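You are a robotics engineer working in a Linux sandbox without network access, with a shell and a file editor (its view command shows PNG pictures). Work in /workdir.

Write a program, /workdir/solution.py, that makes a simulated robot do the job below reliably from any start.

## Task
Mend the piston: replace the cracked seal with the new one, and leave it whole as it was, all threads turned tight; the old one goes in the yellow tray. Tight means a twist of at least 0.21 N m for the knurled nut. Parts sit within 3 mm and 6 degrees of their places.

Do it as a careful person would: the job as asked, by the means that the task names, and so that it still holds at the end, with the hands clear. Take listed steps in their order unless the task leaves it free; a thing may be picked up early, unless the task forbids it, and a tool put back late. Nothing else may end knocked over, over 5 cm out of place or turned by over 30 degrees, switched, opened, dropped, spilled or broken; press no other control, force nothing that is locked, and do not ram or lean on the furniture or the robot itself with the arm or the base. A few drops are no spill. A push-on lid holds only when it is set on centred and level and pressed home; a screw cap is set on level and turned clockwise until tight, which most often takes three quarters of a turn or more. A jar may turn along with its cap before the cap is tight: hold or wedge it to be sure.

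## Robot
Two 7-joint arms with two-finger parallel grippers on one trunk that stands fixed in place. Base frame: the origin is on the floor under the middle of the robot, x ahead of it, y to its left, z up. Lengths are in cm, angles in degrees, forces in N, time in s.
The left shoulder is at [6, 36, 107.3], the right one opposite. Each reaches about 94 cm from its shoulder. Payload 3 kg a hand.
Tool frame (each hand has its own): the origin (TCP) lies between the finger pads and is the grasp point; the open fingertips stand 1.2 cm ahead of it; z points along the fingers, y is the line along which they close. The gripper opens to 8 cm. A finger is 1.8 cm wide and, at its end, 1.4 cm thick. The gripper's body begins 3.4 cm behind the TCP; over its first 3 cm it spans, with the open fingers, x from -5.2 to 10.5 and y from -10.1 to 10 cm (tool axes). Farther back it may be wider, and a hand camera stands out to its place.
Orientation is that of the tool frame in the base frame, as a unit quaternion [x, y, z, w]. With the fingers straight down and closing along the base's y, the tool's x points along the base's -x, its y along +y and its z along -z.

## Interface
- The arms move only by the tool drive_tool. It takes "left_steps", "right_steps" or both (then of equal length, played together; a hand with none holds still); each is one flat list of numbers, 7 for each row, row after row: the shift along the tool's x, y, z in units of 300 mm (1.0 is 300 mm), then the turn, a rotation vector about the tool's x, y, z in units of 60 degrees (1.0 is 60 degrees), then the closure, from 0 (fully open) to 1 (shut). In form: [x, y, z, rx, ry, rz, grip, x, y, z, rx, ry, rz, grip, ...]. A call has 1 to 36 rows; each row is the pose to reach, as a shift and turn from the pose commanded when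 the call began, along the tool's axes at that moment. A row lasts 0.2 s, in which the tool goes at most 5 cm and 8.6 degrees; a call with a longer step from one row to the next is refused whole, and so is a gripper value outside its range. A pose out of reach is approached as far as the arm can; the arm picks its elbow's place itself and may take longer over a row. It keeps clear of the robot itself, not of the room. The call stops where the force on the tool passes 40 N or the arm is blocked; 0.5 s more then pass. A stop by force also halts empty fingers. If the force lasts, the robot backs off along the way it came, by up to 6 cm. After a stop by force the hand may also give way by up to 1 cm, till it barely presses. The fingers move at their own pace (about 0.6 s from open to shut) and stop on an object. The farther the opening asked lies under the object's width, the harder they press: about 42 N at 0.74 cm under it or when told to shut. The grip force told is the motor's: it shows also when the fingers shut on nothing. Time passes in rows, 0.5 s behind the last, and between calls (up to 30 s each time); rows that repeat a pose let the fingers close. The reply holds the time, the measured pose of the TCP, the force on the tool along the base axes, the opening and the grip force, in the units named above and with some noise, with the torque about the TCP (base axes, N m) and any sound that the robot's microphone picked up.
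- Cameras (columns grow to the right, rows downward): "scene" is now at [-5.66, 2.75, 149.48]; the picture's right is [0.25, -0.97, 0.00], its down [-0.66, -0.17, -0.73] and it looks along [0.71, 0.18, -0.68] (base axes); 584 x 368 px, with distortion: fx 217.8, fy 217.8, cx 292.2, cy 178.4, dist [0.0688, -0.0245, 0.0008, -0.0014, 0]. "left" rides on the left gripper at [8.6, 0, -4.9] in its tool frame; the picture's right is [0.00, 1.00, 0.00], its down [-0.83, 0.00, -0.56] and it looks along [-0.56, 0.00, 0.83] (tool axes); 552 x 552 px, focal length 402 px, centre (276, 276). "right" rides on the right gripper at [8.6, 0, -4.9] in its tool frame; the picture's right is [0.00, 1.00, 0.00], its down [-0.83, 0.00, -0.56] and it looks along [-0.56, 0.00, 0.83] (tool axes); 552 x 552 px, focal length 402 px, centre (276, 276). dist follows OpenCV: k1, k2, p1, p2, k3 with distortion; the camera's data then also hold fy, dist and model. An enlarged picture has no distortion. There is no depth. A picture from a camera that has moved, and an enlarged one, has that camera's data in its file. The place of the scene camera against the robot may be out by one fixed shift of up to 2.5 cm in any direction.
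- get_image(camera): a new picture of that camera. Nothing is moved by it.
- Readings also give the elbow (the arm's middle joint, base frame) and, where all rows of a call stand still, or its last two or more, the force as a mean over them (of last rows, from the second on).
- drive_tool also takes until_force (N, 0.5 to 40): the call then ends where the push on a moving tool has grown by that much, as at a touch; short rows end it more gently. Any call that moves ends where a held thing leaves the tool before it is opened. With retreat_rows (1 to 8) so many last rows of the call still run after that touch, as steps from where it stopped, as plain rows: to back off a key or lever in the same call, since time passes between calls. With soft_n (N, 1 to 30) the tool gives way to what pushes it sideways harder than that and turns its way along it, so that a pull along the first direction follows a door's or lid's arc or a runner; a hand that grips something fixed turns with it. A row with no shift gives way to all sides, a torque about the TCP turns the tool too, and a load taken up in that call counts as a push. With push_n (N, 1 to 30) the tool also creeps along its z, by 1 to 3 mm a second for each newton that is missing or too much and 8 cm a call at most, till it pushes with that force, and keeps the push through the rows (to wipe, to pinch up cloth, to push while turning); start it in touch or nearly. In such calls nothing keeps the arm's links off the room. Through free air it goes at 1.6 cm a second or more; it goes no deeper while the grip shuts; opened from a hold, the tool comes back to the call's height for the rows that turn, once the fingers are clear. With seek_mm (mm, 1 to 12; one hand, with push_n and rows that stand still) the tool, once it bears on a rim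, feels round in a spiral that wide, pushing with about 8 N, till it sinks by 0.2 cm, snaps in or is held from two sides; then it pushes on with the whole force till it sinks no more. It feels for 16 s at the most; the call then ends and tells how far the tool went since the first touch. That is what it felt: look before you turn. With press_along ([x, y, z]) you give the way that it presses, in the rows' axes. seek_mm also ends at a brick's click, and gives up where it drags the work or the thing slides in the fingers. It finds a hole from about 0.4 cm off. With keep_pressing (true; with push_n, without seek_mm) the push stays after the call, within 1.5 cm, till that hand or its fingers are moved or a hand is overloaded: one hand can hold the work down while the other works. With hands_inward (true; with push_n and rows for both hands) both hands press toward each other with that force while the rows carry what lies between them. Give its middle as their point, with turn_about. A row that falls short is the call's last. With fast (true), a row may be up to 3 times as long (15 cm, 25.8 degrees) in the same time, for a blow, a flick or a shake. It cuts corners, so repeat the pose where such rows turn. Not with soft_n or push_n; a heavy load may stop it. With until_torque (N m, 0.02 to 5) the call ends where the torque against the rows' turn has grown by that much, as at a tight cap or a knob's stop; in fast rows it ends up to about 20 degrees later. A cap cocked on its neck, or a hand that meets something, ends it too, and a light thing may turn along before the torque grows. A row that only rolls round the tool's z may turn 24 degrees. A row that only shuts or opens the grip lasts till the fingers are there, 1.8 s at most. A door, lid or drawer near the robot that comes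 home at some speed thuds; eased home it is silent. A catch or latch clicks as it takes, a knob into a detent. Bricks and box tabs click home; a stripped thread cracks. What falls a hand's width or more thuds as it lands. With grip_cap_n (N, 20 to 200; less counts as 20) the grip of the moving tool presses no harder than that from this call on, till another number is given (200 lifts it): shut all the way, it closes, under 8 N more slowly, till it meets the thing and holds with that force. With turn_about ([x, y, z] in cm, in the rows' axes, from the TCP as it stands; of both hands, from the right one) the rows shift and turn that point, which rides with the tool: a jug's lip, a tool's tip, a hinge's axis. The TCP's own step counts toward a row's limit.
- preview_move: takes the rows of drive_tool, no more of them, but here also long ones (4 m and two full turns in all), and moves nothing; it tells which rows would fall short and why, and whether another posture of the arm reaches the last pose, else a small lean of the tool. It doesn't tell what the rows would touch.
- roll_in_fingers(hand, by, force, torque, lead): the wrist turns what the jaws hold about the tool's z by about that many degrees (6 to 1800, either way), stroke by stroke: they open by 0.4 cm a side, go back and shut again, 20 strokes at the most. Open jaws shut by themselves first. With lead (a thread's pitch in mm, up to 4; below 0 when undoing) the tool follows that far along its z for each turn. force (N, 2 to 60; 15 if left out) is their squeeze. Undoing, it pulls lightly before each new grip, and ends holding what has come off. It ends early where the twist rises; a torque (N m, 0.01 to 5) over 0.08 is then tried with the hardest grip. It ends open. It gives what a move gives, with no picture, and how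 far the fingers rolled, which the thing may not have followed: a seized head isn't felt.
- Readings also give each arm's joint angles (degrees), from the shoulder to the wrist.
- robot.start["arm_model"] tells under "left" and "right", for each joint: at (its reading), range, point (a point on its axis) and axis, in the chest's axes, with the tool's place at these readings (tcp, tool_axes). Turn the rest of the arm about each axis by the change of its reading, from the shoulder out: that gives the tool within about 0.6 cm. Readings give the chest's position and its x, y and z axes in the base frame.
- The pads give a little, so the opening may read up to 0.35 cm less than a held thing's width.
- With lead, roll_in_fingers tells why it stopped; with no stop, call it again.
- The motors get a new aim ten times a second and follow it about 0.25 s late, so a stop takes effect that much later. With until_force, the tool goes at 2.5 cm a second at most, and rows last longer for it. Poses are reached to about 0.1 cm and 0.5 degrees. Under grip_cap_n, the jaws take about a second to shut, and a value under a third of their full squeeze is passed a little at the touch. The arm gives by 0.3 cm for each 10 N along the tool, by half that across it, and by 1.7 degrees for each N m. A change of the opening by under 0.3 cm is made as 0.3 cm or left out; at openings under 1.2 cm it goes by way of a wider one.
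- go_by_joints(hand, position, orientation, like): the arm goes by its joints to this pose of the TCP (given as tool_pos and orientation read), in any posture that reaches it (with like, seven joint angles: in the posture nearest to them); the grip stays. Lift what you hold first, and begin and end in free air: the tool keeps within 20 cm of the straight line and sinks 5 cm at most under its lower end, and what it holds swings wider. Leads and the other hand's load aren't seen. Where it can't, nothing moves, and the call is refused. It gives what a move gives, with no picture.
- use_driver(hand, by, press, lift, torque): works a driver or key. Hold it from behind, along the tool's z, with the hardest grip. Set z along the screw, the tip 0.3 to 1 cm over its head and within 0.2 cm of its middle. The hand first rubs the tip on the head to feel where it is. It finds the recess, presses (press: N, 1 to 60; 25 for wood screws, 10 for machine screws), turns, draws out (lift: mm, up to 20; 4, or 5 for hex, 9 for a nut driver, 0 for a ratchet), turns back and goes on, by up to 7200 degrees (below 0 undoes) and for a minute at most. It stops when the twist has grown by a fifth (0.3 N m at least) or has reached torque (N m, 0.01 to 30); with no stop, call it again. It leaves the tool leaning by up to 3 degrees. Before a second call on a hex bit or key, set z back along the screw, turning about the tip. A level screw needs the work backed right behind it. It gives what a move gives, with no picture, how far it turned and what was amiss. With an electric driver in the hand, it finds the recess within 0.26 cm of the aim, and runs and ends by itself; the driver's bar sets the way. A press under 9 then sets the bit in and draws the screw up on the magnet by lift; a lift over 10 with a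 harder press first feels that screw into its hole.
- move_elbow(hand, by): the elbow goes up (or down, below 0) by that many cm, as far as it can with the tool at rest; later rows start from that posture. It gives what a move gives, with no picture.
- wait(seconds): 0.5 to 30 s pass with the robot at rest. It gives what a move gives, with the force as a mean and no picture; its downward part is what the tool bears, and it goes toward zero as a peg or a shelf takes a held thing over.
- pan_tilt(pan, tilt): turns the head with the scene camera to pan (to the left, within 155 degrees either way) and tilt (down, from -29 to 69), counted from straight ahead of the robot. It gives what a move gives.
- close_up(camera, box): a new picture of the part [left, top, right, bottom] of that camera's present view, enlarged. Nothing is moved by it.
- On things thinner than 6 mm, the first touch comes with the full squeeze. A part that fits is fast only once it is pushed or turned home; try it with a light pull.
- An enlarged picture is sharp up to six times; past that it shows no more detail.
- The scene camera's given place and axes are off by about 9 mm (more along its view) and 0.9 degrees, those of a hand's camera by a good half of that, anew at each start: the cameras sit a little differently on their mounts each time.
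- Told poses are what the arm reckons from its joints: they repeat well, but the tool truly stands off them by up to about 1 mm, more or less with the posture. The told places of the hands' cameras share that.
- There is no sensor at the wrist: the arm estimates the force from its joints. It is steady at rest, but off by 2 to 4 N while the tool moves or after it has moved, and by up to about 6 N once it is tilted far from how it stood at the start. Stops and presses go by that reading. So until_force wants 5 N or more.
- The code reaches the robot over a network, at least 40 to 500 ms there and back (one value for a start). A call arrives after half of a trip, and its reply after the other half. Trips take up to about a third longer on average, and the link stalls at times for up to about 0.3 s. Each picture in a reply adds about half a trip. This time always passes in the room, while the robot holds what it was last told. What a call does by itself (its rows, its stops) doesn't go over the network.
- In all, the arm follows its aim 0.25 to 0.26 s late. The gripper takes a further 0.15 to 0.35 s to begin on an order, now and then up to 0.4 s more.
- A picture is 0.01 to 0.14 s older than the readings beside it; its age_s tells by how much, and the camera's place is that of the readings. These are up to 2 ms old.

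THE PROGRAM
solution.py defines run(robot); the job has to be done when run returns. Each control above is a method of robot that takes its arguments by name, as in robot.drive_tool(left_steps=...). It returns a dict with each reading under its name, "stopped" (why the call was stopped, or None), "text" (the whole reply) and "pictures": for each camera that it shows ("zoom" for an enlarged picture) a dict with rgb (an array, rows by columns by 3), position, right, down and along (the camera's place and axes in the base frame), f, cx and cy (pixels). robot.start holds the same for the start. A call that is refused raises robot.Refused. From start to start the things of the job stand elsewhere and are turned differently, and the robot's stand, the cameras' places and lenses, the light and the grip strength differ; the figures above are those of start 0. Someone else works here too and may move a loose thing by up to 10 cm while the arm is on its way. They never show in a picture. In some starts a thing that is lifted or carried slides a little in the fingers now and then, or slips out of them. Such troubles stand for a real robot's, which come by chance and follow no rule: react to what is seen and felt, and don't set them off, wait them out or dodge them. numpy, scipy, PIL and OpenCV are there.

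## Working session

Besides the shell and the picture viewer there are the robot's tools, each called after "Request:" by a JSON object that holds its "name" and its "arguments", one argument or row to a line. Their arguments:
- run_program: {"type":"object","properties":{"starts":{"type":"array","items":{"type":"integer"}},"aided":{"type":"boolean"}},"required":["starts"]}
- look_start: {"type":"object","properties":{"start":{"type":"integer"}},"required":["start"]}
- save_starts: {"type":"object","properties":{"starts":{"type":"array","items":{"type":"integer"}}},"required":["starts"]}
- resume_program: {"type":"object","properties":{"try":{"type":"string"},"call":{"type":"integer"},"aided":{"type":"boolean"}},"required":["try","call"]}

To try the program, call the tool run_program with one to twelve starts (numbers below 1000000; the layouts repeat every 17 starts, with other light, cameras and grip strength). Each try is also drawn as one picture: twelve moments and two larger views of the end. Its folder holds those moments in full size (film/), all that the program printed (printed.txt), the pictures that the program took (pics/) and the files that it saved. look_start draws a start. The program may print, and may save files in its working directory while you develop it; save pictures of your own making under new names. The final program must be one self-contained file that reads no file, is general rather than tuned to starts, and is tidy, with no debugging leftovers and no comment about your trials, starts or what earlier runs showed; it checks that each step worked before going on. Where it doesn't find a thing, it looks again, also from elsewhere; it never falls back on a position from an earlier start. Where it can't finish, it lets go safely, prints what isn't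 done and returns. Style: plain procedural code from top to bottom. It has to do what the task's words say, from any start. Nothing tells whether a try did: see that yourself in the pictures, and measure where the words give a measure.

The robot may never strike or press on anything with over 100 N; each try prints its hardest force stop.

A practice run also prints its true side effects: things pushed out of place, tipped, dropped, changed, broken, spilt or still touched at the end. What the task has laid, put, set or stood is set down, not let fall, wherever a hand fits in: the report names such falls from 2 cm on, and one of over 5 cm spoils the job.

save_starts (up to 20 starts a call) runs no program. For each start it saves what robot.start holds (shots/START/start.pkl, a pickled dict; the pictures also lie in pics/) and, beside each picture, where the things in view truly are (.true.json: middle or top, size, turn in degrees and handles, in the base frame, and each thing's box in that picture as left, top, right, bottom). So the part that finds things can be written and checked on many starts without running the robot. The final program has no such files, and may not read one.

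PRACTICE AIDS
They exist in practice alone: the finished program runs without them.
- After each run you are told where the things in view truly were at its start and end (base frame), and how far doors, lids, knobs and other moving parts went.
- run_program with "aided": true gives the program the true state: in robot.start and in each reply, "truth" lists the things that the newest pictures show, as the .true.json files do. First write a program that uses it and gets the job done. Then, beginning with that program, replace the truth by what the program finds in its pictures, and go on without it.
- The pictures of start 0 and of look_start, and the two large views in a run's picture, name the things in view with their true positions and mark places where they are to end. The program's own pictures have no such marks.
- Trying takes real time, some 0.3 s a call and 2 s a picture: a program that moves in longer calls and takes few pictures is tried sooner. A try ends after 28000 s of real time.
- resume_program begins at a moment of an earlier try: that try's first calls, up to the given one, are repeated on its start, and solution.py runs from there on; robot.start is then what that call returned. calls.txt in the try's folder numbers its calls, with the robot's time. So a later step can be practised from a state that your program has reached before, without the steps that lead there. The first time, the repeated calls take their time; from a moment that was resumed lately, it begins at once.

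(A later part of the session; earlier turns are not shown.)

```bash
cd /workdir && wc -l dev/main.py && sed -n 1,330p dev/main.py
```

```text
1125 dev/main.py
"""Replace the cracked seal of the piston that stands in the vise.

One arm takes off the nut and the crown disc, lays the old seal in the yellow tray and puts the
new seal, the disc and the nut back. All parts are round, so each is modelled as a few chamfered
rings, which are matched to the edges and colours in the pictures. Lengths are in cm.
"""
from types import SimpleNamespace

import cv2
import numpy as np
from scipy.optimize import least_squares
from scipy.spatial import cKDTree
from scipy.spatial.transform import Rotation

UP = np.array([0.0, 0.0, 1.0])

# A ring is (inner radius, outer radius, bottom, top, chamfer, colour), measured from its part's
# base. The piston's base is the shoulder that the seal sits on.
CORE = [(0, 2.0, -1.6, 0, 0.1, "brass"), (0, 1.35, 0, 1.0, 0.1, "brass"),
        (0, 0.4, 1.0, 3.4, 0.11, None)]
VISE = [(0, 2.0, -6.5, -3.4, 0.1, "navy")]
SPIGOT_TOP, STUD_TOP, PISTON_TOP, PISTON_OVER_TABLE = 1.0, 3.4, 3.6, 7.6
PITCH = 0.125
TRAY_SIZE, TRAY_FLOOR, TRAY_RIM = np.array([12.0, 9.5]), 0.4, 2.2
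USUAL_TABLE_HEIGHT = 74.0

# seat: height of the part's base on the piston; grasp: height of the TCP over that base;
# squeeze and opening: the jaws' width to hold it and to pass over it.
NUT = SimpleNamespace(
    name="nut", seat=2.0, grasp=1.55, width=2.9, squeeze=2.0, opening=4.4, soft=False,
    rings=[(0.43, 0.9, 0, 0.4, 0, None), (0.43, 1.48, 0.4, 1.6, 0.08, "steel")])
DISC = SimpleNamespace(
    name="crown disc", seat=1.0, grasp=1.4, width=4.0, squeeze=3.2, opening=5.4, soft=False,
    rings=[(0.43, 2.0, 0, 1.0, 0.1, "brass")])
OLD_SEAL = SimpleNamespace(
    name="old seal", seat=0.0, grasp=1.35, width=4.3, squeeze=3.55, opening=5.6, soft=True,
    rings=[(1.4, 2.15, 0, 1.0, 0.12, "black")])
NEW_SEAL = SimpleNamespace(
    name="new seal", seat=0.0, grasp=1.35, width=4.3, squeeze=3.55, opening=5.6, soft=True,
    rings=[(1.4, 2.15, 0, 1.0, 0.12, "red")])

# Boxes (lowest corner, highest corner) in the tool frame: gripper body, camera, wrist.
HAND_BOXES = [((-5.2, -10.2, -14), (4, 10.2, -3.4)), ((0, -2.6, -14), (10.6, 2.6, -3.4)),
              ((-7, -7, -30), (7, 7, -12))]
FINGERTIP = 1.2
FINGER_ROW = 370  # the fingers and what they hold fill the hand's picture below this row
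HOVER = PISTON_TOP + 3.0  # TCP height over the piston's base at which a held part clears the stud
SWING = 100  # the wrist works this many degrees to either side of the arm's own heading
ARM_REACH = 68.5  # from the shoulder to the wrist


class Unfinished(Exception):
    """A step that could not be done."""
import builtins, pickle  #DBG
def dbg(job, *a):  #DBG
    np.set_printoptions(precision=2, suppress=True, linewidth=200)  #DBG
    builtins.print("%6.1f" % job.reply.get("clock", 0), *[round(float(x), 3) if isinstance(x, (float, np.floating)) else x for x in a], file=open("out.txt", "a"))  #DBG
def dbg_truth(job, reply):  #DBG
    for t in reply.get("truth") or []:  #DBG
        if t["name"] in ("knurled nut", "brass crown disc", "cracked seal", "new seal", "tray"):  #DBG
            job.__dict__.setdefault("T", {})[t["name"][:3]] = (t.get("centre") or t.get("top"), t.get("yaw"), t.get("tilt"))  #DBG
def dbg_news(job):  #DBG
    T, S = job.__dict__.setdefault("T", {}), job.__dict__.setdefault("S", {})  #DBG
    new = {k: v for k, v in T.items() if S.get(k) != v}; S.update(T)  #DBG
    return new or ""  #DBG
def dbg_draw(job, view, rings, base, lean, tag):  #DBG
    im = view.rgb[:, :, ::-1].copy(); pts, _ = outline(rings, (view.eye - base) @ lean)  #DBG
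    for u, v in project(view, pts @ lean.T + base) - 0.5: cv2.circle(im, (int(np.clip(u, -99, 999) * 16), int(np.clip(v, -99, 999) * 16)), 14, (0, 255, 0), -1, cv2.LINE_AA, 4)  #DBG
    job.n = getattr(job, "n", 0) + 1; cv2.putText(im, "%d %s" % (job.n, tag), (4, 22), 0, 0.7, (0, 255, 255), 2); cv2.imwrite("fit%03d.jpg" % job.n, im)  #DBG
    return job.n  #DBG


# ---------------------------------------------------------------- pictures

def unit(vector):
    return vector / np.linalg.norm(vector, axis=-1, keepdims=True)


def heading_to(vector):
    return np.degrees(np.arctan2(vector[1], vector[0]))


def along(heading):
    return np.array([np.cos(np.radians(heading)), np.sin(np.radians(heading)), 0.0])


def level_distance(points, place):
    return np.linalg.norm((points - place)[..., :2], axis=-1)


def white_of(rgb):
    """The colour of the plainest bright surface in a picture, which is the table."""
    pixels = rgb.reshape(-1, 3)[::7].astype(np.float32) + 1
    pixels = pixels[pixels.mean(1) >= np.median(pixels.mean(1))]
    tint = 1 - pixels.min(1) / pixels.max(1)
    return np.median(pixels[tint <= np.median(tint)], axis=0)


def make_view(picture, white=None, mount=np.zeros(6)):
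    """A picture with its camera; mount is the camera's shift and turn from its told pose."""
    u, _, vt = np.linalg.svd(np.array([picture["right"], picture["down"], picture["along"]]))
    axes = u @ vt
    return SimpleNamespace(
        rgb=picture["rgb"], white=white_of(picture["rgb"]) if white is None else white,
        eye=np.array(picture["position"]) + mount[:3] @ axes,
        axes=Rotation.from_rotvec(mount[3:]).as_matrix().T @ axes,
        focal=picture["f"], centre=np.array([picture["cx"], picture["cy"]]), cache={})


def project(view, points):
    local = (points - view.eye) @ view.axes.T
    return view.centre + view.focal * local[..., :2] / np.maximum(local[..., 2:], 0.1)


def sample(image, pixels):
    """The image's values at pixel positions of any shape; zero outside it."""
    flat = (pixels - 0.5).astype(np.float32).reshape(-1, 2)
    table = np.vstack([flat, np.zeros((-len(flat) % 1024, 2), np.float32)]).reshape(-1, 1024, 2)
    values = cv2.remap(image, table, None, cv2.INTER_LINEAR).reshape((-1,) + image.shape[2:])
    return values[:len(flat)].reshape(pixels.shape[:-1] + image.shape[2:])


def colour_map(view, colour):
    """How far each pixel has the named colour, from 0 to 1."""
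    if colour not in view.cache:
        balanced = (cv2.GaussianBlur(view.rgb, (0, 0), 0.7) / view.white).astype(np.float32)
        hue, sat, val = cv2.split(cv2.cvtColor(balanced, cv2.COLOR_RGB2HSV))
        hue = (hue + 60) % 360 - 60
        terms = {
            "brass": [(hue, 17, 24), (hue, 43, 40), (sat, 0.2, 0.35), (val, 0.15, 0.3)],
            "yellow": [(hue, 39, 42), (hue, 60, 54), (sat, 0.3, 0.45), (val, 0.15, 0.3)],
            "red": [(hue, -20, -10), (hue, 20, 14), (sat, 0.2, 0.35), (val, 0.1, 0.2)],
            "navy": [(hue, 180, 200), (hue, 260, 240), (sat, 0.08, 0.2), (val, 0.7, 0.5)],
            "black": [(val, 0.5, 0.33), (sat, 0.7, 0.5)],
            "steel": [(sat, 0.5, 0.3), (val, 0.2, 0.35)],
            "table": [(sat, 0.16, 0.1), (val, 0.35, 0.5)],
        }[colour]
        view.cache[colour] = np.prod(
            [np.clip((x - no) / (yes - no), 0, 1) for x, no, yes in terms], axis=0)
    return view.cache[colour]


def smoothed(view, blur):
    return cv2.GaussianBlur(np.sqrt(view.rgb.astype(np.float32) / 255), (0, 0), blur)


def edge_map(view, blur):
    """Each pixel's edge as a vector of twice its angle, whose length levels off with contrast."""
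    if blur not in view.cache:
        image = smoothed(view, blur)
        gx, gy = (cv2.Sobel(image, -1, *order, scale=blur / 8) for order in ((1, 0), (0, 1)))
        edges = np.dstack([(gx * gx - gy * gy).sum(2), 2 * (gx * gy).sum(2)])
        contrast = np.sqrt(np.linalg.norm(edges, axis=2, keepdims=True)) + 1e-6
        view.cache[blur] = edges / (contrast * (contrast + 0.02))
    return view.cache[blur]


# ---------------------------------------------------------------- matching round parts

def piston_rings(parts):
    return CORE + [(inner, outer, bottom + part.seat, top + part.seat, chamfer, colour)
                   for part in parts for inner, outer, bottom, top, chamfer, colour in part.rings]


def circle(radius, height, count):
    angles = np.linspace(0, 2 * np.pi, count, endpoint=False)
    return np.c_[radius * np.cos(angles), radius * np.sin(angles), np.full(count, height)]


def visible(rings, points, eye):
    """Which points on the rings the rings themselves do not hide."""
    path = points[:, None] + unit(eye - points)[:, None] * np.geomspace(0.05, 6, 50)[:, None]
    radius, height = np.hypot(path[..., 0], path[..., 1]), path[..., 2]
    hidden = np.zeros(len(points), bool)
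    for inner, outer, bottom, top, chamfer, _ in rings:
        across = np.minimum(outer - radius, radius - inner) if inner else outer - radius
        deep = np.minimum(height - bottom, top - height)
        hidden |= ((across > 0.012) & (deep > -0.012) & (across + deep > chamfer + 0.012)).any(1)
    return ~hidden


def outline(rings, eye):
    """Points on the edges of the rings that show from eye, and the edges' directions there."""
    points, tangents = [], []
    for inner, outer, bottom, top, chamfer, _ in rings:
        corners = [(outer, bottom + chamfer), (outer, top - chamfer), (outer - chamfer, top)]
        if inner:
            corners += [(inner + chamfer, top), (inner, top - chamfer), (inner, bottom + chamfer)]
        for radius, height in corners:
            points.append(circle(radius, height, int(20 + 22 * radius)))
            tangents.append(np.cross(UP, points[-1]) / radius)
        heights = np.arange(bottom + chamfer + 0.1, top - chamfer, 0.2)[:, None]
        graze = np.degrees(np.arccos(min(1, outer / np.hypot(eye[0], eye[1]))))
        for side in (-graze, graze):
            points.append(outer * along(heading_to(eye) + side) + heights * UP)
            tangents.append(np.tile(UP, (len(heights), 1)))
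    points, tangents = np.vstack(points), np.vstack(tangents)
    shown = visible(rings, points, eye)
    return points[shown], tangents[shown]


def faces(rings, eye):
    """For each colour of the rings, points on their faces that show from eye."""
    found = {}
    for inner, outer, bottom, top, _, colour in rings:
        points = np.vstack([circle(outer, (bottom + top) / 2, 24),
                            circle((inner + outer) / 2, top, 18)])
        found.setdefault(colour, []).extend(points[visible(rings, points, eye)])
    return {colour: np.array(points) for colour, points in found.items() if colour and points}


def edge_normals(view, points, tangents):
    pixels = project(view, points)
    ahead = unit(project(view, points + 0.01 * tangents) - pixels)
    return pixels, np.c_[-ahead[:, 1], ahead[:, 0]]


def colour_match(view, rings, places):
    eye = view.eye - places.mean(0)
    return np.min([sample(colour_map(view, colour), project(view, places[:, None] + points)).mean(1)
                   for colour, points in faces(rings, eye).items()], axis=0)


def match(view, rings, places, step):
    """How well the picture shows the rings at each of some places that lie step apart."""
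    middle = places.mean(0)
    score = colour_match(view, rings, places)
    likely = score > 0.3
    if likely.any():
        points, tangents = outline(rings, view.eye - middle)
        nx, ny = edge_normals(view, points + middle, tangents)[1].T
        blur = round(max(0.8, 0.6 * step * view.focal / np.linalg.norm(middle - view.eye)), 1)
        edges = sample(edge_map(view, blur), project(view, places[likely, None] + points))
        score[likely] *= (edges * np.c_[nx * nx - ny * ny, 2 * nx * ny]).sum(2).mean(1)
    return score * likely


def lattice(half_sizes, steps):
    ticks = [np.arange(-round(half / step), round(half / step) + 1) * step
             for half, step in zip(half_sizes, steps)]
    return np.stack(np.meshgrid(*ticks, indexing="ij"), -1)


def search_level(views, rings, middle, span, avoid=()):
    """The place at the height of middle where all the views show the rings best, and its score."""
    tile = lattice((4, 4, 0), (0.25, 0.25, 1)).reshape(-1, 3)
    best, best_score = middle, 0.0
    for centre in middle + lattice((span - 4, span - 4, 0), (8, 8, 1)).reshape(-1, 3):
        pixel = project(views[0], centre)
        margin = 6 * views[0].focal / np.linalg.norm(centre - views[0].eye)
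        if (pixel < -margin).any() or (pixel - margin > views[0].rgb.shape[1::-1]).any():
            continue
        score = np.min([match(view, rings, centre + tile, 0.25) for view in views], axis=0)
        for place in avoid:
            score[level_distance(centre + tile, place) < 2] = 0
        if score.max() > best_score:
            best, best_score = centre + tile[score.argmax()], score.max()
    return best, best_score


def search_around(view, rings, guess, span):
    """The place within span of the guess, in any direction, where the view shows the rings best."""
    for half, step in ((span, 0.12), (0.16, 0.04)):
        ray = unit(guess - view.eye)
        side = unit(np.cross(ray, view.axes[1]))
        stretch = np.linalg.norm(guess - view.eye) / 2.5
        offsets = lattice((half, half, max(half, 2 * step * stretch)), (step, step, step * stretch))
        places = guess + offsets.reshape(-1, 3) @ np.array([side, np.cross(ray, side), ray])
        score = match(view, rings, places, step)
        if score.max() > 0:
            guess = places[score.argmax()]
    return guess


def nearest_edges(view, points, tangents, reach):
    """The picture's edges near the points: their pixels, normals and weights, and pixels per cm."""
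    pixels, normals = edge_normals(view, points, tangents)
    scale = view.focal / np.linalg.norm(points.mean(0) - view.eye)
    blur = max(0.7, 0.012 * scale)
    across = np.arange(-np.ceil(2 * reach * scale) - 3, np.ceil(2 * reach * scale) + 4) / 2
    lengthwise = np.linspace(-0.04, 0.04, 5)[:, None] * scale
    grid = (pixels[:, None, None] + across[:, None, None] * normals[:, None, None]
            + lengthwise * (normals[:, ::-1] * [1, -1])[:, None, None])
    profile = sample(smoothed(view, blur), grid).mean(2)
    slope = np.linalg.norm(profile[:, 2:] - profile[:, :-2], axis=2)
    before, here, after, across = slope[:, :-2], slope[:, 1:-1], slope[:, 2:], across[2:-2]
    peaks = here * (here >= before) * (here > after) * np.exp(-(across / (reach * scale)) ** 2)
    pick = np.arange(len(points)), peaks.argmax(1)
    bend = np.minimum(before[pick] - 2 * here[pick] + after[pick], -1e-9)
    offset = across[pick[1]] + 0.25 * (before[pick] - after[pick]) / bend
    usable = ((peaks[pick] > 0) & (grid.min((1, 2)) > 1).all(1)
              & (grid.max((1, 2)) < np.array(view.rgb.shape[1::-1]) - 1).all(1))
    weights = usable * here[pick] / (here[pick] + 0.02 / blur)
    return pixels + np.where(usable, offset, 0)[:, None] * normals, normals, weights, scale


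def fit(view, rings, guess, span, may_lean=False):
    """Fit the rings to the picture. Gives their base, their lean and how well they agree with it."""
    pose = np.r_[search_around(view, rings, guess, span), 0, 0]

    def lean(pose):
        return Rotation.from_rotvec([pose[3], pose[4], 0]).as_matrix()

    def misses(pose):
        return ((project(view, points @ lean(pose).T + pose[:3]) - edges) * normals).sum(1) / scale

    for reach in (0.1, 0.07, 0.05, 0.04) if may_lean else (0.07, 0.04):
        turn = lean(pose)
        points, tangents = outline(rings, (view.eye - pose[:3]) @ turn)
        edges, normals, weights, scale = nearest_edges(
            view, points @ turn.T + pose[:3], tangents @ turn.T, reach)
        pose = least_squares(
            lambda pose: np.r_[misses(pose) * weights, pose[3:] * (0.05 if may_lean else 50)],
            pose, loss="soft_l1" if reach > 0.08 else "cauchy", f_scale=0.008).x
    agreement = (weights * (np.abs(misses(pose)) < 0.03)).mean()
    return SimpleNamespace(
        base=pose[:3], lean=lean(pose), degrees=np.degrees(np.hypot(*pose[3:])),
        quality=agreement * min(1, colour_match(view, rings, pose[None, :3])[0] / 0.6))


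# ---------------------------------------------------------------- tray and obstacles

def find_tray(job, view, middle):
    """The tray's floor, heading and score, from the yellow rectangle in a view."""
    ground = lattice((32, 32, 0), (0.25, 0.25, 1))[:, :, 0] + middle
    ground[..., 2] = job.table + TRAY_RIM / 2
    yellow = sample(colour_map(view, "yellow"), project(view, ground))
    patch = lattice((10, 10), (0.25, 0.25))
    best = SimpleNamespace(score=-1.0)
    for heading in range(0, 180, 6):
```

```bash
cd /workdir && sed -n 330,740p dev/main.py
```

```text
    for heading in range(0, 180, 6):
        axes = np.array([along(heading)[:2], along(heading + 90)[:2]])
        beyond = (np.abs(patch @ axes.T) - TRAY_SIZE / 2).max(2)
        inside, border = beyond < 0, (beyond >= 0) & (beyond < 1.8)
        score = cv2.filter2D(yellow, -1, (inside / inside.sum() - border / border.sum()),
                             borderType=cv2.BORDER_CONSTANT)
        if score.max() > best.score:
            floor = ground.reshape(-1, 3)[score.argmax()] + (TRAY_FLOOR - TRAY_RIM / 2) * UP
            best = SimpleNamespace(floor=floor, heading=heading, score=score.max())
    return best


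def over_tray(tray, points):
    """How far the points lie outside the tray's outline; below zero within it."""
    axes = np.array([along(tray.heading), along(tray.heading + 90)])
    return (np.abs((points - tray.floor) @ axes.T) - TRAY_SIZE / 2).max(-1)


def stereo_points(views, table):
    """Points on whatever stands on the table, by sweeping a level plane through the views."""
    def lens(view):
        cx, cy = view.centre - 0.5
        return np.array([[view.focal, 0, cx], [0, view.focal, cy], [0, 0, 1]]) @ view.axes

    def local_mean(image):
        return cv2.blur(image, (9, 9))

    first = views[0]
    images = [smoothed(view, 0.8)[:, :, 1:].mean(2) for view in views]
    seen = images[0][:FINGER_ROW]
    mean = local_mean(seen)
    spread = local_mean(seen * seen) - mean * mean
    drops = 1 / np.linspace(1 / (first.eye[2] - table + 2), 1 / (first.eye[2] - table - 18), 70)
    likeness = np.ones((len(drops),) + seen.shape, np.float32)
    for layer, drop in zip(likeness, drops):
        for view, image in zip(views[1:], images[1:]):
            plane = np.eye(3) - np.outer(first.eye - view.eye, UP) / drop
            other = cv2.warpPerspective(image, lens(view) @ plane @ np.linalg.inv(lens(first)),
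                                        seen.shape[::-1], flags=cv2.INTER_LINEAR | cv2.WARP_INVERSE_MAP)
            other_mean = local_mean(other)
            both = (spread + local_mean(other * other) - other_mean * other_mean) / 2
            np.minimum(layer, (local_mean(seen * other) - mean * other_mean) / (both + 1e-5), out=layer)
    index, best = likeness.argmax(0), likeness.max(0)
    far = np.abs(np.arange(len(drops))[:, None, None] - index) > 5
    sure = (best > 0.78) & (best > np.where(far, likeness, -1).max(0) + 0.1) & (spread > 1.5e-4)
    _, labels, stats, _ = cv2.connectedComponentsWithStats(sure.astype(np.uint8))
    rows, columns = np.nonzero(sure & (stats[labels, cv2.CC_STAT_AREA] >= 30))
    rays = np.c_[columns, rows, np.ones(len(rows))] @ np.linalg.inv(lens(first)).T
    points = first.eye - rays * (drops[index[rows, columns]] / rays[:, 2])[:, None]
    cells, counts = np.unique(np.round(points / 0.7), axis=0, return_counts=True)
    points = 0.7 * cells[counts >= 6]
    return points[points[:, 2] > table + 0.9]


def clearance(points, tcp, axes, opening):
    """The least gap between the points and the hand while it comes straight down to a pose."""
    fingers = ((-0.9, -opening / 2 - 1.8, -3.4), (0.9, opening / 2 + 1.8, FINGERTIP))
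    points = points[level_distance(points, tcp) < 22]
    if len(points) < 3:
        return 10.0
    local = (points - tcp - np.array([0, 2, 4.5, 8, 12])[:, None, None] * UP) @ axes
    gaps = np.full(len(points), 10.0)
    for low, high in HAND_BOXES + [fingers]:
        outside = np.maximum(np.array(low) - local, local - np.array(high))
        gap = np.linalg.norm(np.maximum(outside, 0), axis=2) + np.minimum(outside.max(2), 0)
        gaps = np.minimum(gaps, gap.min(0))
    return np.partition(gaps, 2)[2]


def plan_approach(job, tcp, opening, points, tilts=(0, 9, 17, -12, -24, -36)):
    """The tool axes that reach tcp with the most room around the hand, and that room."""
    best, best_room, best_score = None, -np.inf, -np.inf
    for tilt in tilts:
        for swing in range(-SWING, SWING + 1, 10):
            axes = tool_axes(heading_to(tcp - job.shoulder) + swing, tilt)
            wrist = tcp - 21 * axes[:, 2] - job.shoulder
            wrist -= 8.8 * unit(wrist - axes[:, 2] * (wrist @ axes[:, 2]))
            if np.linalg.norm(wrist) > ARM_REACH:
                continue
            room = clearance(points, tcp, axes, opening)
            score = min(room, 2.0) - 0.003 * abs(swing) - 0.04 * abs(tilt)
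            if score > best_score:
                best, best_room, best_score = axes, room, score
    return best, best_room


# ---------------------------------------------------------------- moving and looking

def tool_axes(heading, tilt=0.0):
    """Fingers down with the camera looking toward heading; tilt points them that way, too."""
    turn = Rotation.from_euler("ZY", [heading, -tilt], degrees=True)
    return turn.as_matrix() @ np.diag([-1.0, 1.0, -1.0])


def swing_of(job, axes):
    return (heading_to(-axes[:, 0]) - job.heading + 180) % 360 - 180


def read(job, reply):
    job.reply = reply
    job.tcp = np.array(reply[job.hand + "_tool_pos"], float)
    job.axes = Rotation.from_quat(reply[job.hand + "_orientation"]).as_matrix()
    dbg_truth(job, reply)  #DBG
    txt = [l[:200] for l in reply["text"].split("\n") if l and not l.startswith(("left_", "right_", "chest", "head", "clock", "truth"))]  #DBG
    if txt or getattr(job, "loud", 0): dbg(job, "    @", job.tcp, "F", reply[job.hand + "_ft_force"], "Tz", reply[job.hand + "_wrist_torque"][2], "w", reply[job.hand + "_gripper_width"], reply[job.hand + "_finger_force"], txt, dbg_news(job))  #DBG
    return reply["stopped"]


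def drive(job, rows, **options):
    """Play rows of (shift, turn) in the tool's axes. Gives the reason if the call was stopped."""
    steps = [float(value) for shift, turn in rows
             for value in (*np.divide(shift, 30), *np.divide(turn, 60), 1 - job.opening / 8)]
    return read(job, job.robot.drive_tool(**{job.hand + "_steps": steps}, **options))


def set_jaws(job, opening):
    job.opening = opening
    drive(job, [(np.zeros(3), np.zeros(3))])


def roll(job, clockwise, step=23.5, **options):
    count = int(np.ceil(abs(clockwise) / step))
    return drive(job, [(np.zeros(3), UP * clockwise * (row + 1) / count) for row in range(count)],
                 **options)


def move(job, tcp, axes=None, step=4.0, **options):
    """Go straight to a pose. Gives the reason if the move was stopped."""
    start, start_axes = job.tcp, job.axes
    axes = start_axes if axes is None else axes
    swing = Rotation.from_rotvec(UP * (swing_of(job, axes) - swing_of(job, start_axes)) / 2, True)
    rest = (swing.inv() * swing.inv() * Rotation.from_matrix(axes @ start_axes.T)).as_rotvec()
    angle = np.degrees(2 * swing.magnitude() + np.linalg.norm(rest))
    count = int(max(1, np.ceil(np.linalg.norm(tcp - start) / step), np.ceil(angle / 7.5)))
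    shares = list(np.arange(1, count + 1) / count) + [1.0]
    for first in range(0, len(shares), 22):
        rows = []
        for share in shares[first:first + 22]:
            turn = (Rotation.from_rotvec(2 * share * swing.as_rotvec())
                    * Rotation.from_rotvec(share * rest)).as_matrix()
            rows.append(((start + share * (tcp - start) - job.tcp) @ job.axes,
                         Rotation.from_matrix(job.axes.T @ turn @ start_axes).as_rotvec(True)))
        stopped = drive(job, rows, **options)
        if stopped:
            return stopped
    return None


def travel(job, tcp, axes=None, step=4.0):
    """A move through free air. Only a part that shifts in the jaws may interrupt it."""
    for _ in range(4):
        stopped = move(job, tcp, axes, step)
        if not stopped:
            return
        if "left the tool" not in stopped:
            break
    raise Unfinished("the arm was stopped on its way: " + stopped)


def settle(job, tcp, axes):
    """Go to a pose nearby and take up what error is left."""
    for _ in range(3):
        travel(job, tcp, axes, step=1.5)
        if level_distance(job.tcp, tcp) < 0.04:
            return


def at_height(place, height):
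    return np.array([place[0], place[1], height])


def rise(job):
    """Go straight up until the hand and what it holds are clear of the piston."""
    height = job.piston[2] + HOVER
    if job.tcp[2] < height - 0.5:
        travel(job, at_height(job.tcp, height), step=2.0)


def hover(job, place, axes):
    """Go above a place. The hand does its wide turns above the piston, where there is room."""
    rise(job)
    height = job.piston[2] + HOVER
    if abs(swing_of(job, axes) - swing_of(job, job.axes)) > 20:
        if level_distance(job.tcp, job.piston) > 2:
            travel(job, at_height(job.piston, height), step=3.0)
        travel(job, at_height(job.piston, height), axes)
    travel(job, at_height(place, height), axes, step=3.0)


def lower(job, tcp, axes, beyond=0.0):
    """Go down to tcp, or to a touch up to beyond below it. Gives the height left over tcp."""
    for goal, step, force in ((0.7, 0.5, 9), (-beyond, 0.15, 6)):
        for _ in range(4):
            height = job.tcp[2]
            if height < tcp[2] + goal + 0.05:
                break
            if not move(job, tcp + goal * UP, axes, step, until_force=force):
                break
            if height - job.tcp[2] < 0.15 or job.tcp[2] < tcp[2] + 0.15:
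                return job.tcp[2] - tcp[2]
    return job.tcp[2] - tcp[2]


def picture(job):
    reply = job.robot.get_image(camera=job.hand)
    dbg_truth(job, reply)  #DBG
    return make_view(reply["pictures"][job.hand], job.white, job.mount)


def close_up(job, place, radius):
    """An enlarged picture from the hand's camera of what lies within radius of a place."""
    frame = job.frame
    camera = SimpleNamespace(eye=job.tcp + job.axes @ frame.eye, axes=frame.axes @ job.axes.T,
                             focal=frame.focal, centre=frame.centre)
    depth = max(5.0, (place - camera.eye) @ camera.axes[2])
    size = min(frame.rgb.shape[:2])
    side = int(np.clip(2.2 * radius * frame.focal / depth, size / 6, size))
    left, top = np.clip(project(camera, place) - side / 2, 0, size - side).astype(int).tolist()
    reply = job.robot.close_up(camera=job.hand, box=[left, top, left + side, top + side])
    dbg_truth(job, reply)  #DBG
    return make_view(reply["pictures"]["zoom"], job.white, job.mount)


def measure(job, part, guess, span):
    """Where the hand's camera sees a part that is within span of the guess; None if it does not."""
    view = close_up(job, guess + 0.6 * UP, part.width / 2 + span + 0.6)
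    found = fit(view, part.rings, guess, span, may_lean=True)
    n = dbg_draw(job, view, part.rings, found.base, found.lean, "%s %.2f" % (part.name, found.quality))  #DBG
    dbg(job, "  fit", n, part.name, found.base, "off", found.base - guess, "lean", found.degrees, "q", found.quality, dbg_news(job))  #DBG
    return found if found.quality > 0.3 else None


def holds(job, part):
    for _ in range(2):
        width = job.reply[job.hand + "_gripper_width"]
        force = job.reply[job.hand + "_finger_force"]
        if force > 1.2 and (part.soft or abs(width - part.width) < 0.4):
            return True
        read(job, job.robot.wait(seconds=0.7))
    dbg(job, "NOT HELD", part.name, width, force)  #DBG
    return False


# ---------------------------------------------------------------- finding the work

def use_arm(job, hand):
    job.hand = hand
    job.shoulder = np.add(job.reply["chest position"],
                          job.robot.start["arm_model"][hand]["point"][0])
    read(job, job.reply)


def draw_back(job, hand):
    use_arm(job, hand)
    travel(job, job.shoulder * [1, 0.83, 1] + [30, 0, 9], tool_axes(-10 * np.sign(job.shoulder[1])))


def navy_patches(view):
    """The middles of the dark blue patches in a view, the lowest first."""
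    _, _, stats, middles = cv2.connectedComponentsWithStats(
        (colour_map(view, "navy") > 0.4).astype(np.uint8))
    areas = stats[:, cv2.CC_STAT_AREA]
    return sorted(middles[(areas >= 8) & (areas < 1500)], key=lambda middle: -middle[1])


def spot_piston(job):
    """Rough places of the piston from the head's camera, which looks around until it shows."""
    rings = VISE + piston_rings([OLD_SEAL, DISC, NUT])
    middle = np.array([60.0, 0.0, USUAL_TABLE_HEIGHT + PISTON_OVER_TABLE])
    pan, tilt = job.reply["head pan, tilt"]
    for attempt, turn in enumerate((0, 0, 35, -35)):
        if attempt == 1:
            draw_back(job, "left")
            draw_back(job, "right")
        if turn:
            job.robot.pan_tilt(pan=pan + turn, tilt=tilt)
        view = make_view(job.robot.get_image(camera="scene")["pictures"]["scene"])
        size = np.array(view.rgb.shape[1::-1])
        for patch in navy_patches(view)[:12]:
            corner = np.clip(patch - [0, 6] - size / 12, 0, size - size // 6).astype(int)
            reply = job.robot.close_up(camera="scene", box=np.r_[corner, corner + size // 6].tolist())
            zoom = make_view(reply["pictures"]["zoom"])
            place, score = search_level([zoom], rings, middle, 68)
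            dbg(job, "scene", patch, place, score)  #DBG
            if score > 0.2:
                yield place


def sight_piston(job):
    """Bring the nearer hand before the piston and find it with that hand's camera."""
    rings = piston_rings([OLD_SEAL, DISC, NUT])
    for place in spot_piston(job):
        near, far = ("left", "right") if place[1] > 0 else ("right", "left")
        draw_back(job, far)
        use_arm(job, near)
        job.heading = heading_to(place - job.shoulder)
        travel(job, place + 23 * UP - 12 * along(job.heading), tool_axes(job.heading))
        job.white = None
        job.frame = view = picture(job)
        job.white = view.white
        place, score = search_level([view], rings, place, 12)
        view.eye, view.axes = (view.eye - job.tcp) @ job.axes, view.axes @ job.axes
        found = fit(close_up(job, place + UP, 5), rings, place, 1.5)
        dbg(job, "sight", place, score, found.base, found.quality, job.white)  #DBG
        if found.quality > 0.35:
            job.piston = found.base
            job.heading = heading_to(job.piston - job.shoulder)
            return
    raise Unfinished("the piston was not found")


def solve_mount(job, sightings, height=None):
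    """The piston's place and the camera's mount that make all the sightings agree."""
    def errors(x):
        rows = [x[3:6] / 0.6, x[6:] / 0.01]
        for view, base in sightings:
            seen = Rotation.from_rotvec(x[6:]).apply(view.axes @ (base - view.eye))
            miss = view.eye + (seen + x[3:6]) @ view.axes - x[:3]
            ray, distance = unit(base - view.eye), np.linalg.norm(seen)
            deep = ray * (ray @ miss)
            rows.append((miss - deep) / (0.02 + 0.001 * distance)
                        + deep / (0.02 + 0.0004 * distance ** 2))
        if height is not None:
            rows.append([(x[2] - height) / 0.04])
        return np.concatenate(rows)

    result = least_squares(errors, np.r_[job.piston, np.zeros(6)], loss="soft_l1", f_scale=2.0)
    job.piston, job.mount = result.x[:3], result.x[3:]
    job.table = job.piston[2] - PISTON_OVER_TABLE
    dbg(job, "mount", job.piston, job.mount[:3], np.degrees(job.mount[3:]), result.fun[6:].std(), dbg_news(job))  #DBG


def calibrate(job):
    """Look at the piston from several sides and touch its top, to learn how the camera sits."""
    rings = piston_rings([OLD_SEAL, DISC, NUT])
    sightings = []
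    for back, left, height, swing, tilt in ((10, 9, 20, 0, 0), (10, -9, 20, 0, 0), (5, 0, 8, 0, 18),
                                            (0, 0, 7, 45, 0), (0, 0, 7, 90, 0), (2, 0, 12, 0, 0),
                                            (0, 0, 7, -90, 0), (0, 0, 7, -45, 0), (0, 0, 7, 0, 0)):
        offset = height * UP - back * along(job.heading) + left * along(job.heading + 90)
        travel(job, job.piston + offset, tool_axes(job.heading + swing, tilt))
        view = close_up(job, job.piston + 1.5 * UP, 4.4)
        found = fit(view, rings, job.piston, 1.8)
        n = dbg_draw(job, view, rings, found.base, found.lean, "cal %.2f" % found.quality)  #DBG
        dbg(job, "  cal", n, found.base, found.quality)  #DBG
        if found.quality > 0.35:
            sightings.append((view, found.base))
    if len(sightings) < 6:
        raise Unfinished("the piston could not be measured")
    solve_mount(job, sightings)
    axes, contact = tool_axes(job.heading), job.piston + (PISTON_TOP + FINGERTIP) * UP
    set_jaws(job, 1.6)
    for _ in range(3):
        travel(job, contact + 0.8 * UP, axes)
        miss = lower(job, contact - 0.7 * UP, axes) - 0.7
        dbg(job, "touch", job.tcp, miss)  #DBG
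        if abs(miss) < 0.6:
            solve_mount(job, sightings, job.piston[2] + miss)
            rise(job)
            return
    raise Unfinished("the piston's top was not felt where it was seen")


def survey(job, middle, turn=0):
    """Photograph the table around middle in sets of three views, and map what stands on it."""
    rise(job)
    heading = heading_to(middle) + turn
    station = at_height(middle, job.table + 30) - 21 * along(heading)
    travel(job, at_height(job.tcp, job.table + 20) - 4 * along(heading))
    job.views = []
    for side in (24, -24):
        views = []
        for offset in (np.zeros(3), 5 * along(heading + side + 90), 4 * along(heading + side) + 3 * UP):
            travel(job, station + offset, tool_axes(heading + side, 14))
            views.append(picture(job))
        job.views.append(views)
    points = np.vstack([stereo_points(views, job.table) for views in job.views])
    tall = points[(points[:, 2] > job.table + 3) & (level_distance(points, job.piston) > 5)]
    pairs = cKDTree(tall).query_pairs(9, output_type="ndarray")
    between = 1.2 * np.unique(np.round(tall[pairs[::7]].mean(1) / 1.2), axis=0)
    column = [circle(2.1, height, 16) + job.piston for height in np.arange(-7, PISTON_TOP, 0.8)]
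    job.points = np.vstack([points, between, *column])
    dbg(job, "survey", middle, len(points), len(between), dbg_news(job))  #DBG
    job.ns = getattr(job, "ns", 0) + 1; pickle.dump(dict(points=job.points, views=[[{k: v for k, v in vars(w).items() if k != "cache"} for w in vs] for vs in job.views], piston=job.piston, shoulder=job.shoulder, table=job.table), open("survey%d.pkl" % job.ns, "wb"))  #DBG


def searches(job, middle):
    """The views of the last survey, then those of new surveys from here and from elsewhere."""
    if job.views:
        yield job.views
    left = along(heading_to(job.piston) + 90)
    for centre, turn in ((middle, 0), (job.piston + 10 * left, -30), (job.piston - 10 * left, 30)):
        survey(job, centre, turn)
        yield job.views


def find_part(job, part):
    """Where a part lies on the table: where it was last left, or else where a survey shows it."""
    if part.name in job.left_at:
        return job.left_at.pop(part.name)
    middle, avoid = at_height(job.piston, job.table), [job.piston]
    for sets in searches(job, job.piston):
        place, score = max((search_level(views[:2], part.rings, middle, 36, avoid) for views in sets),
                           key=lambda result: result[1])
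        dbg(job, "find", part.name, place, score, dbg_news(job))  #DBG
        if score > 0.35:
            return place
    raise Unfinished("the %s was not found" % part.name)


def locate_tray(job):
```

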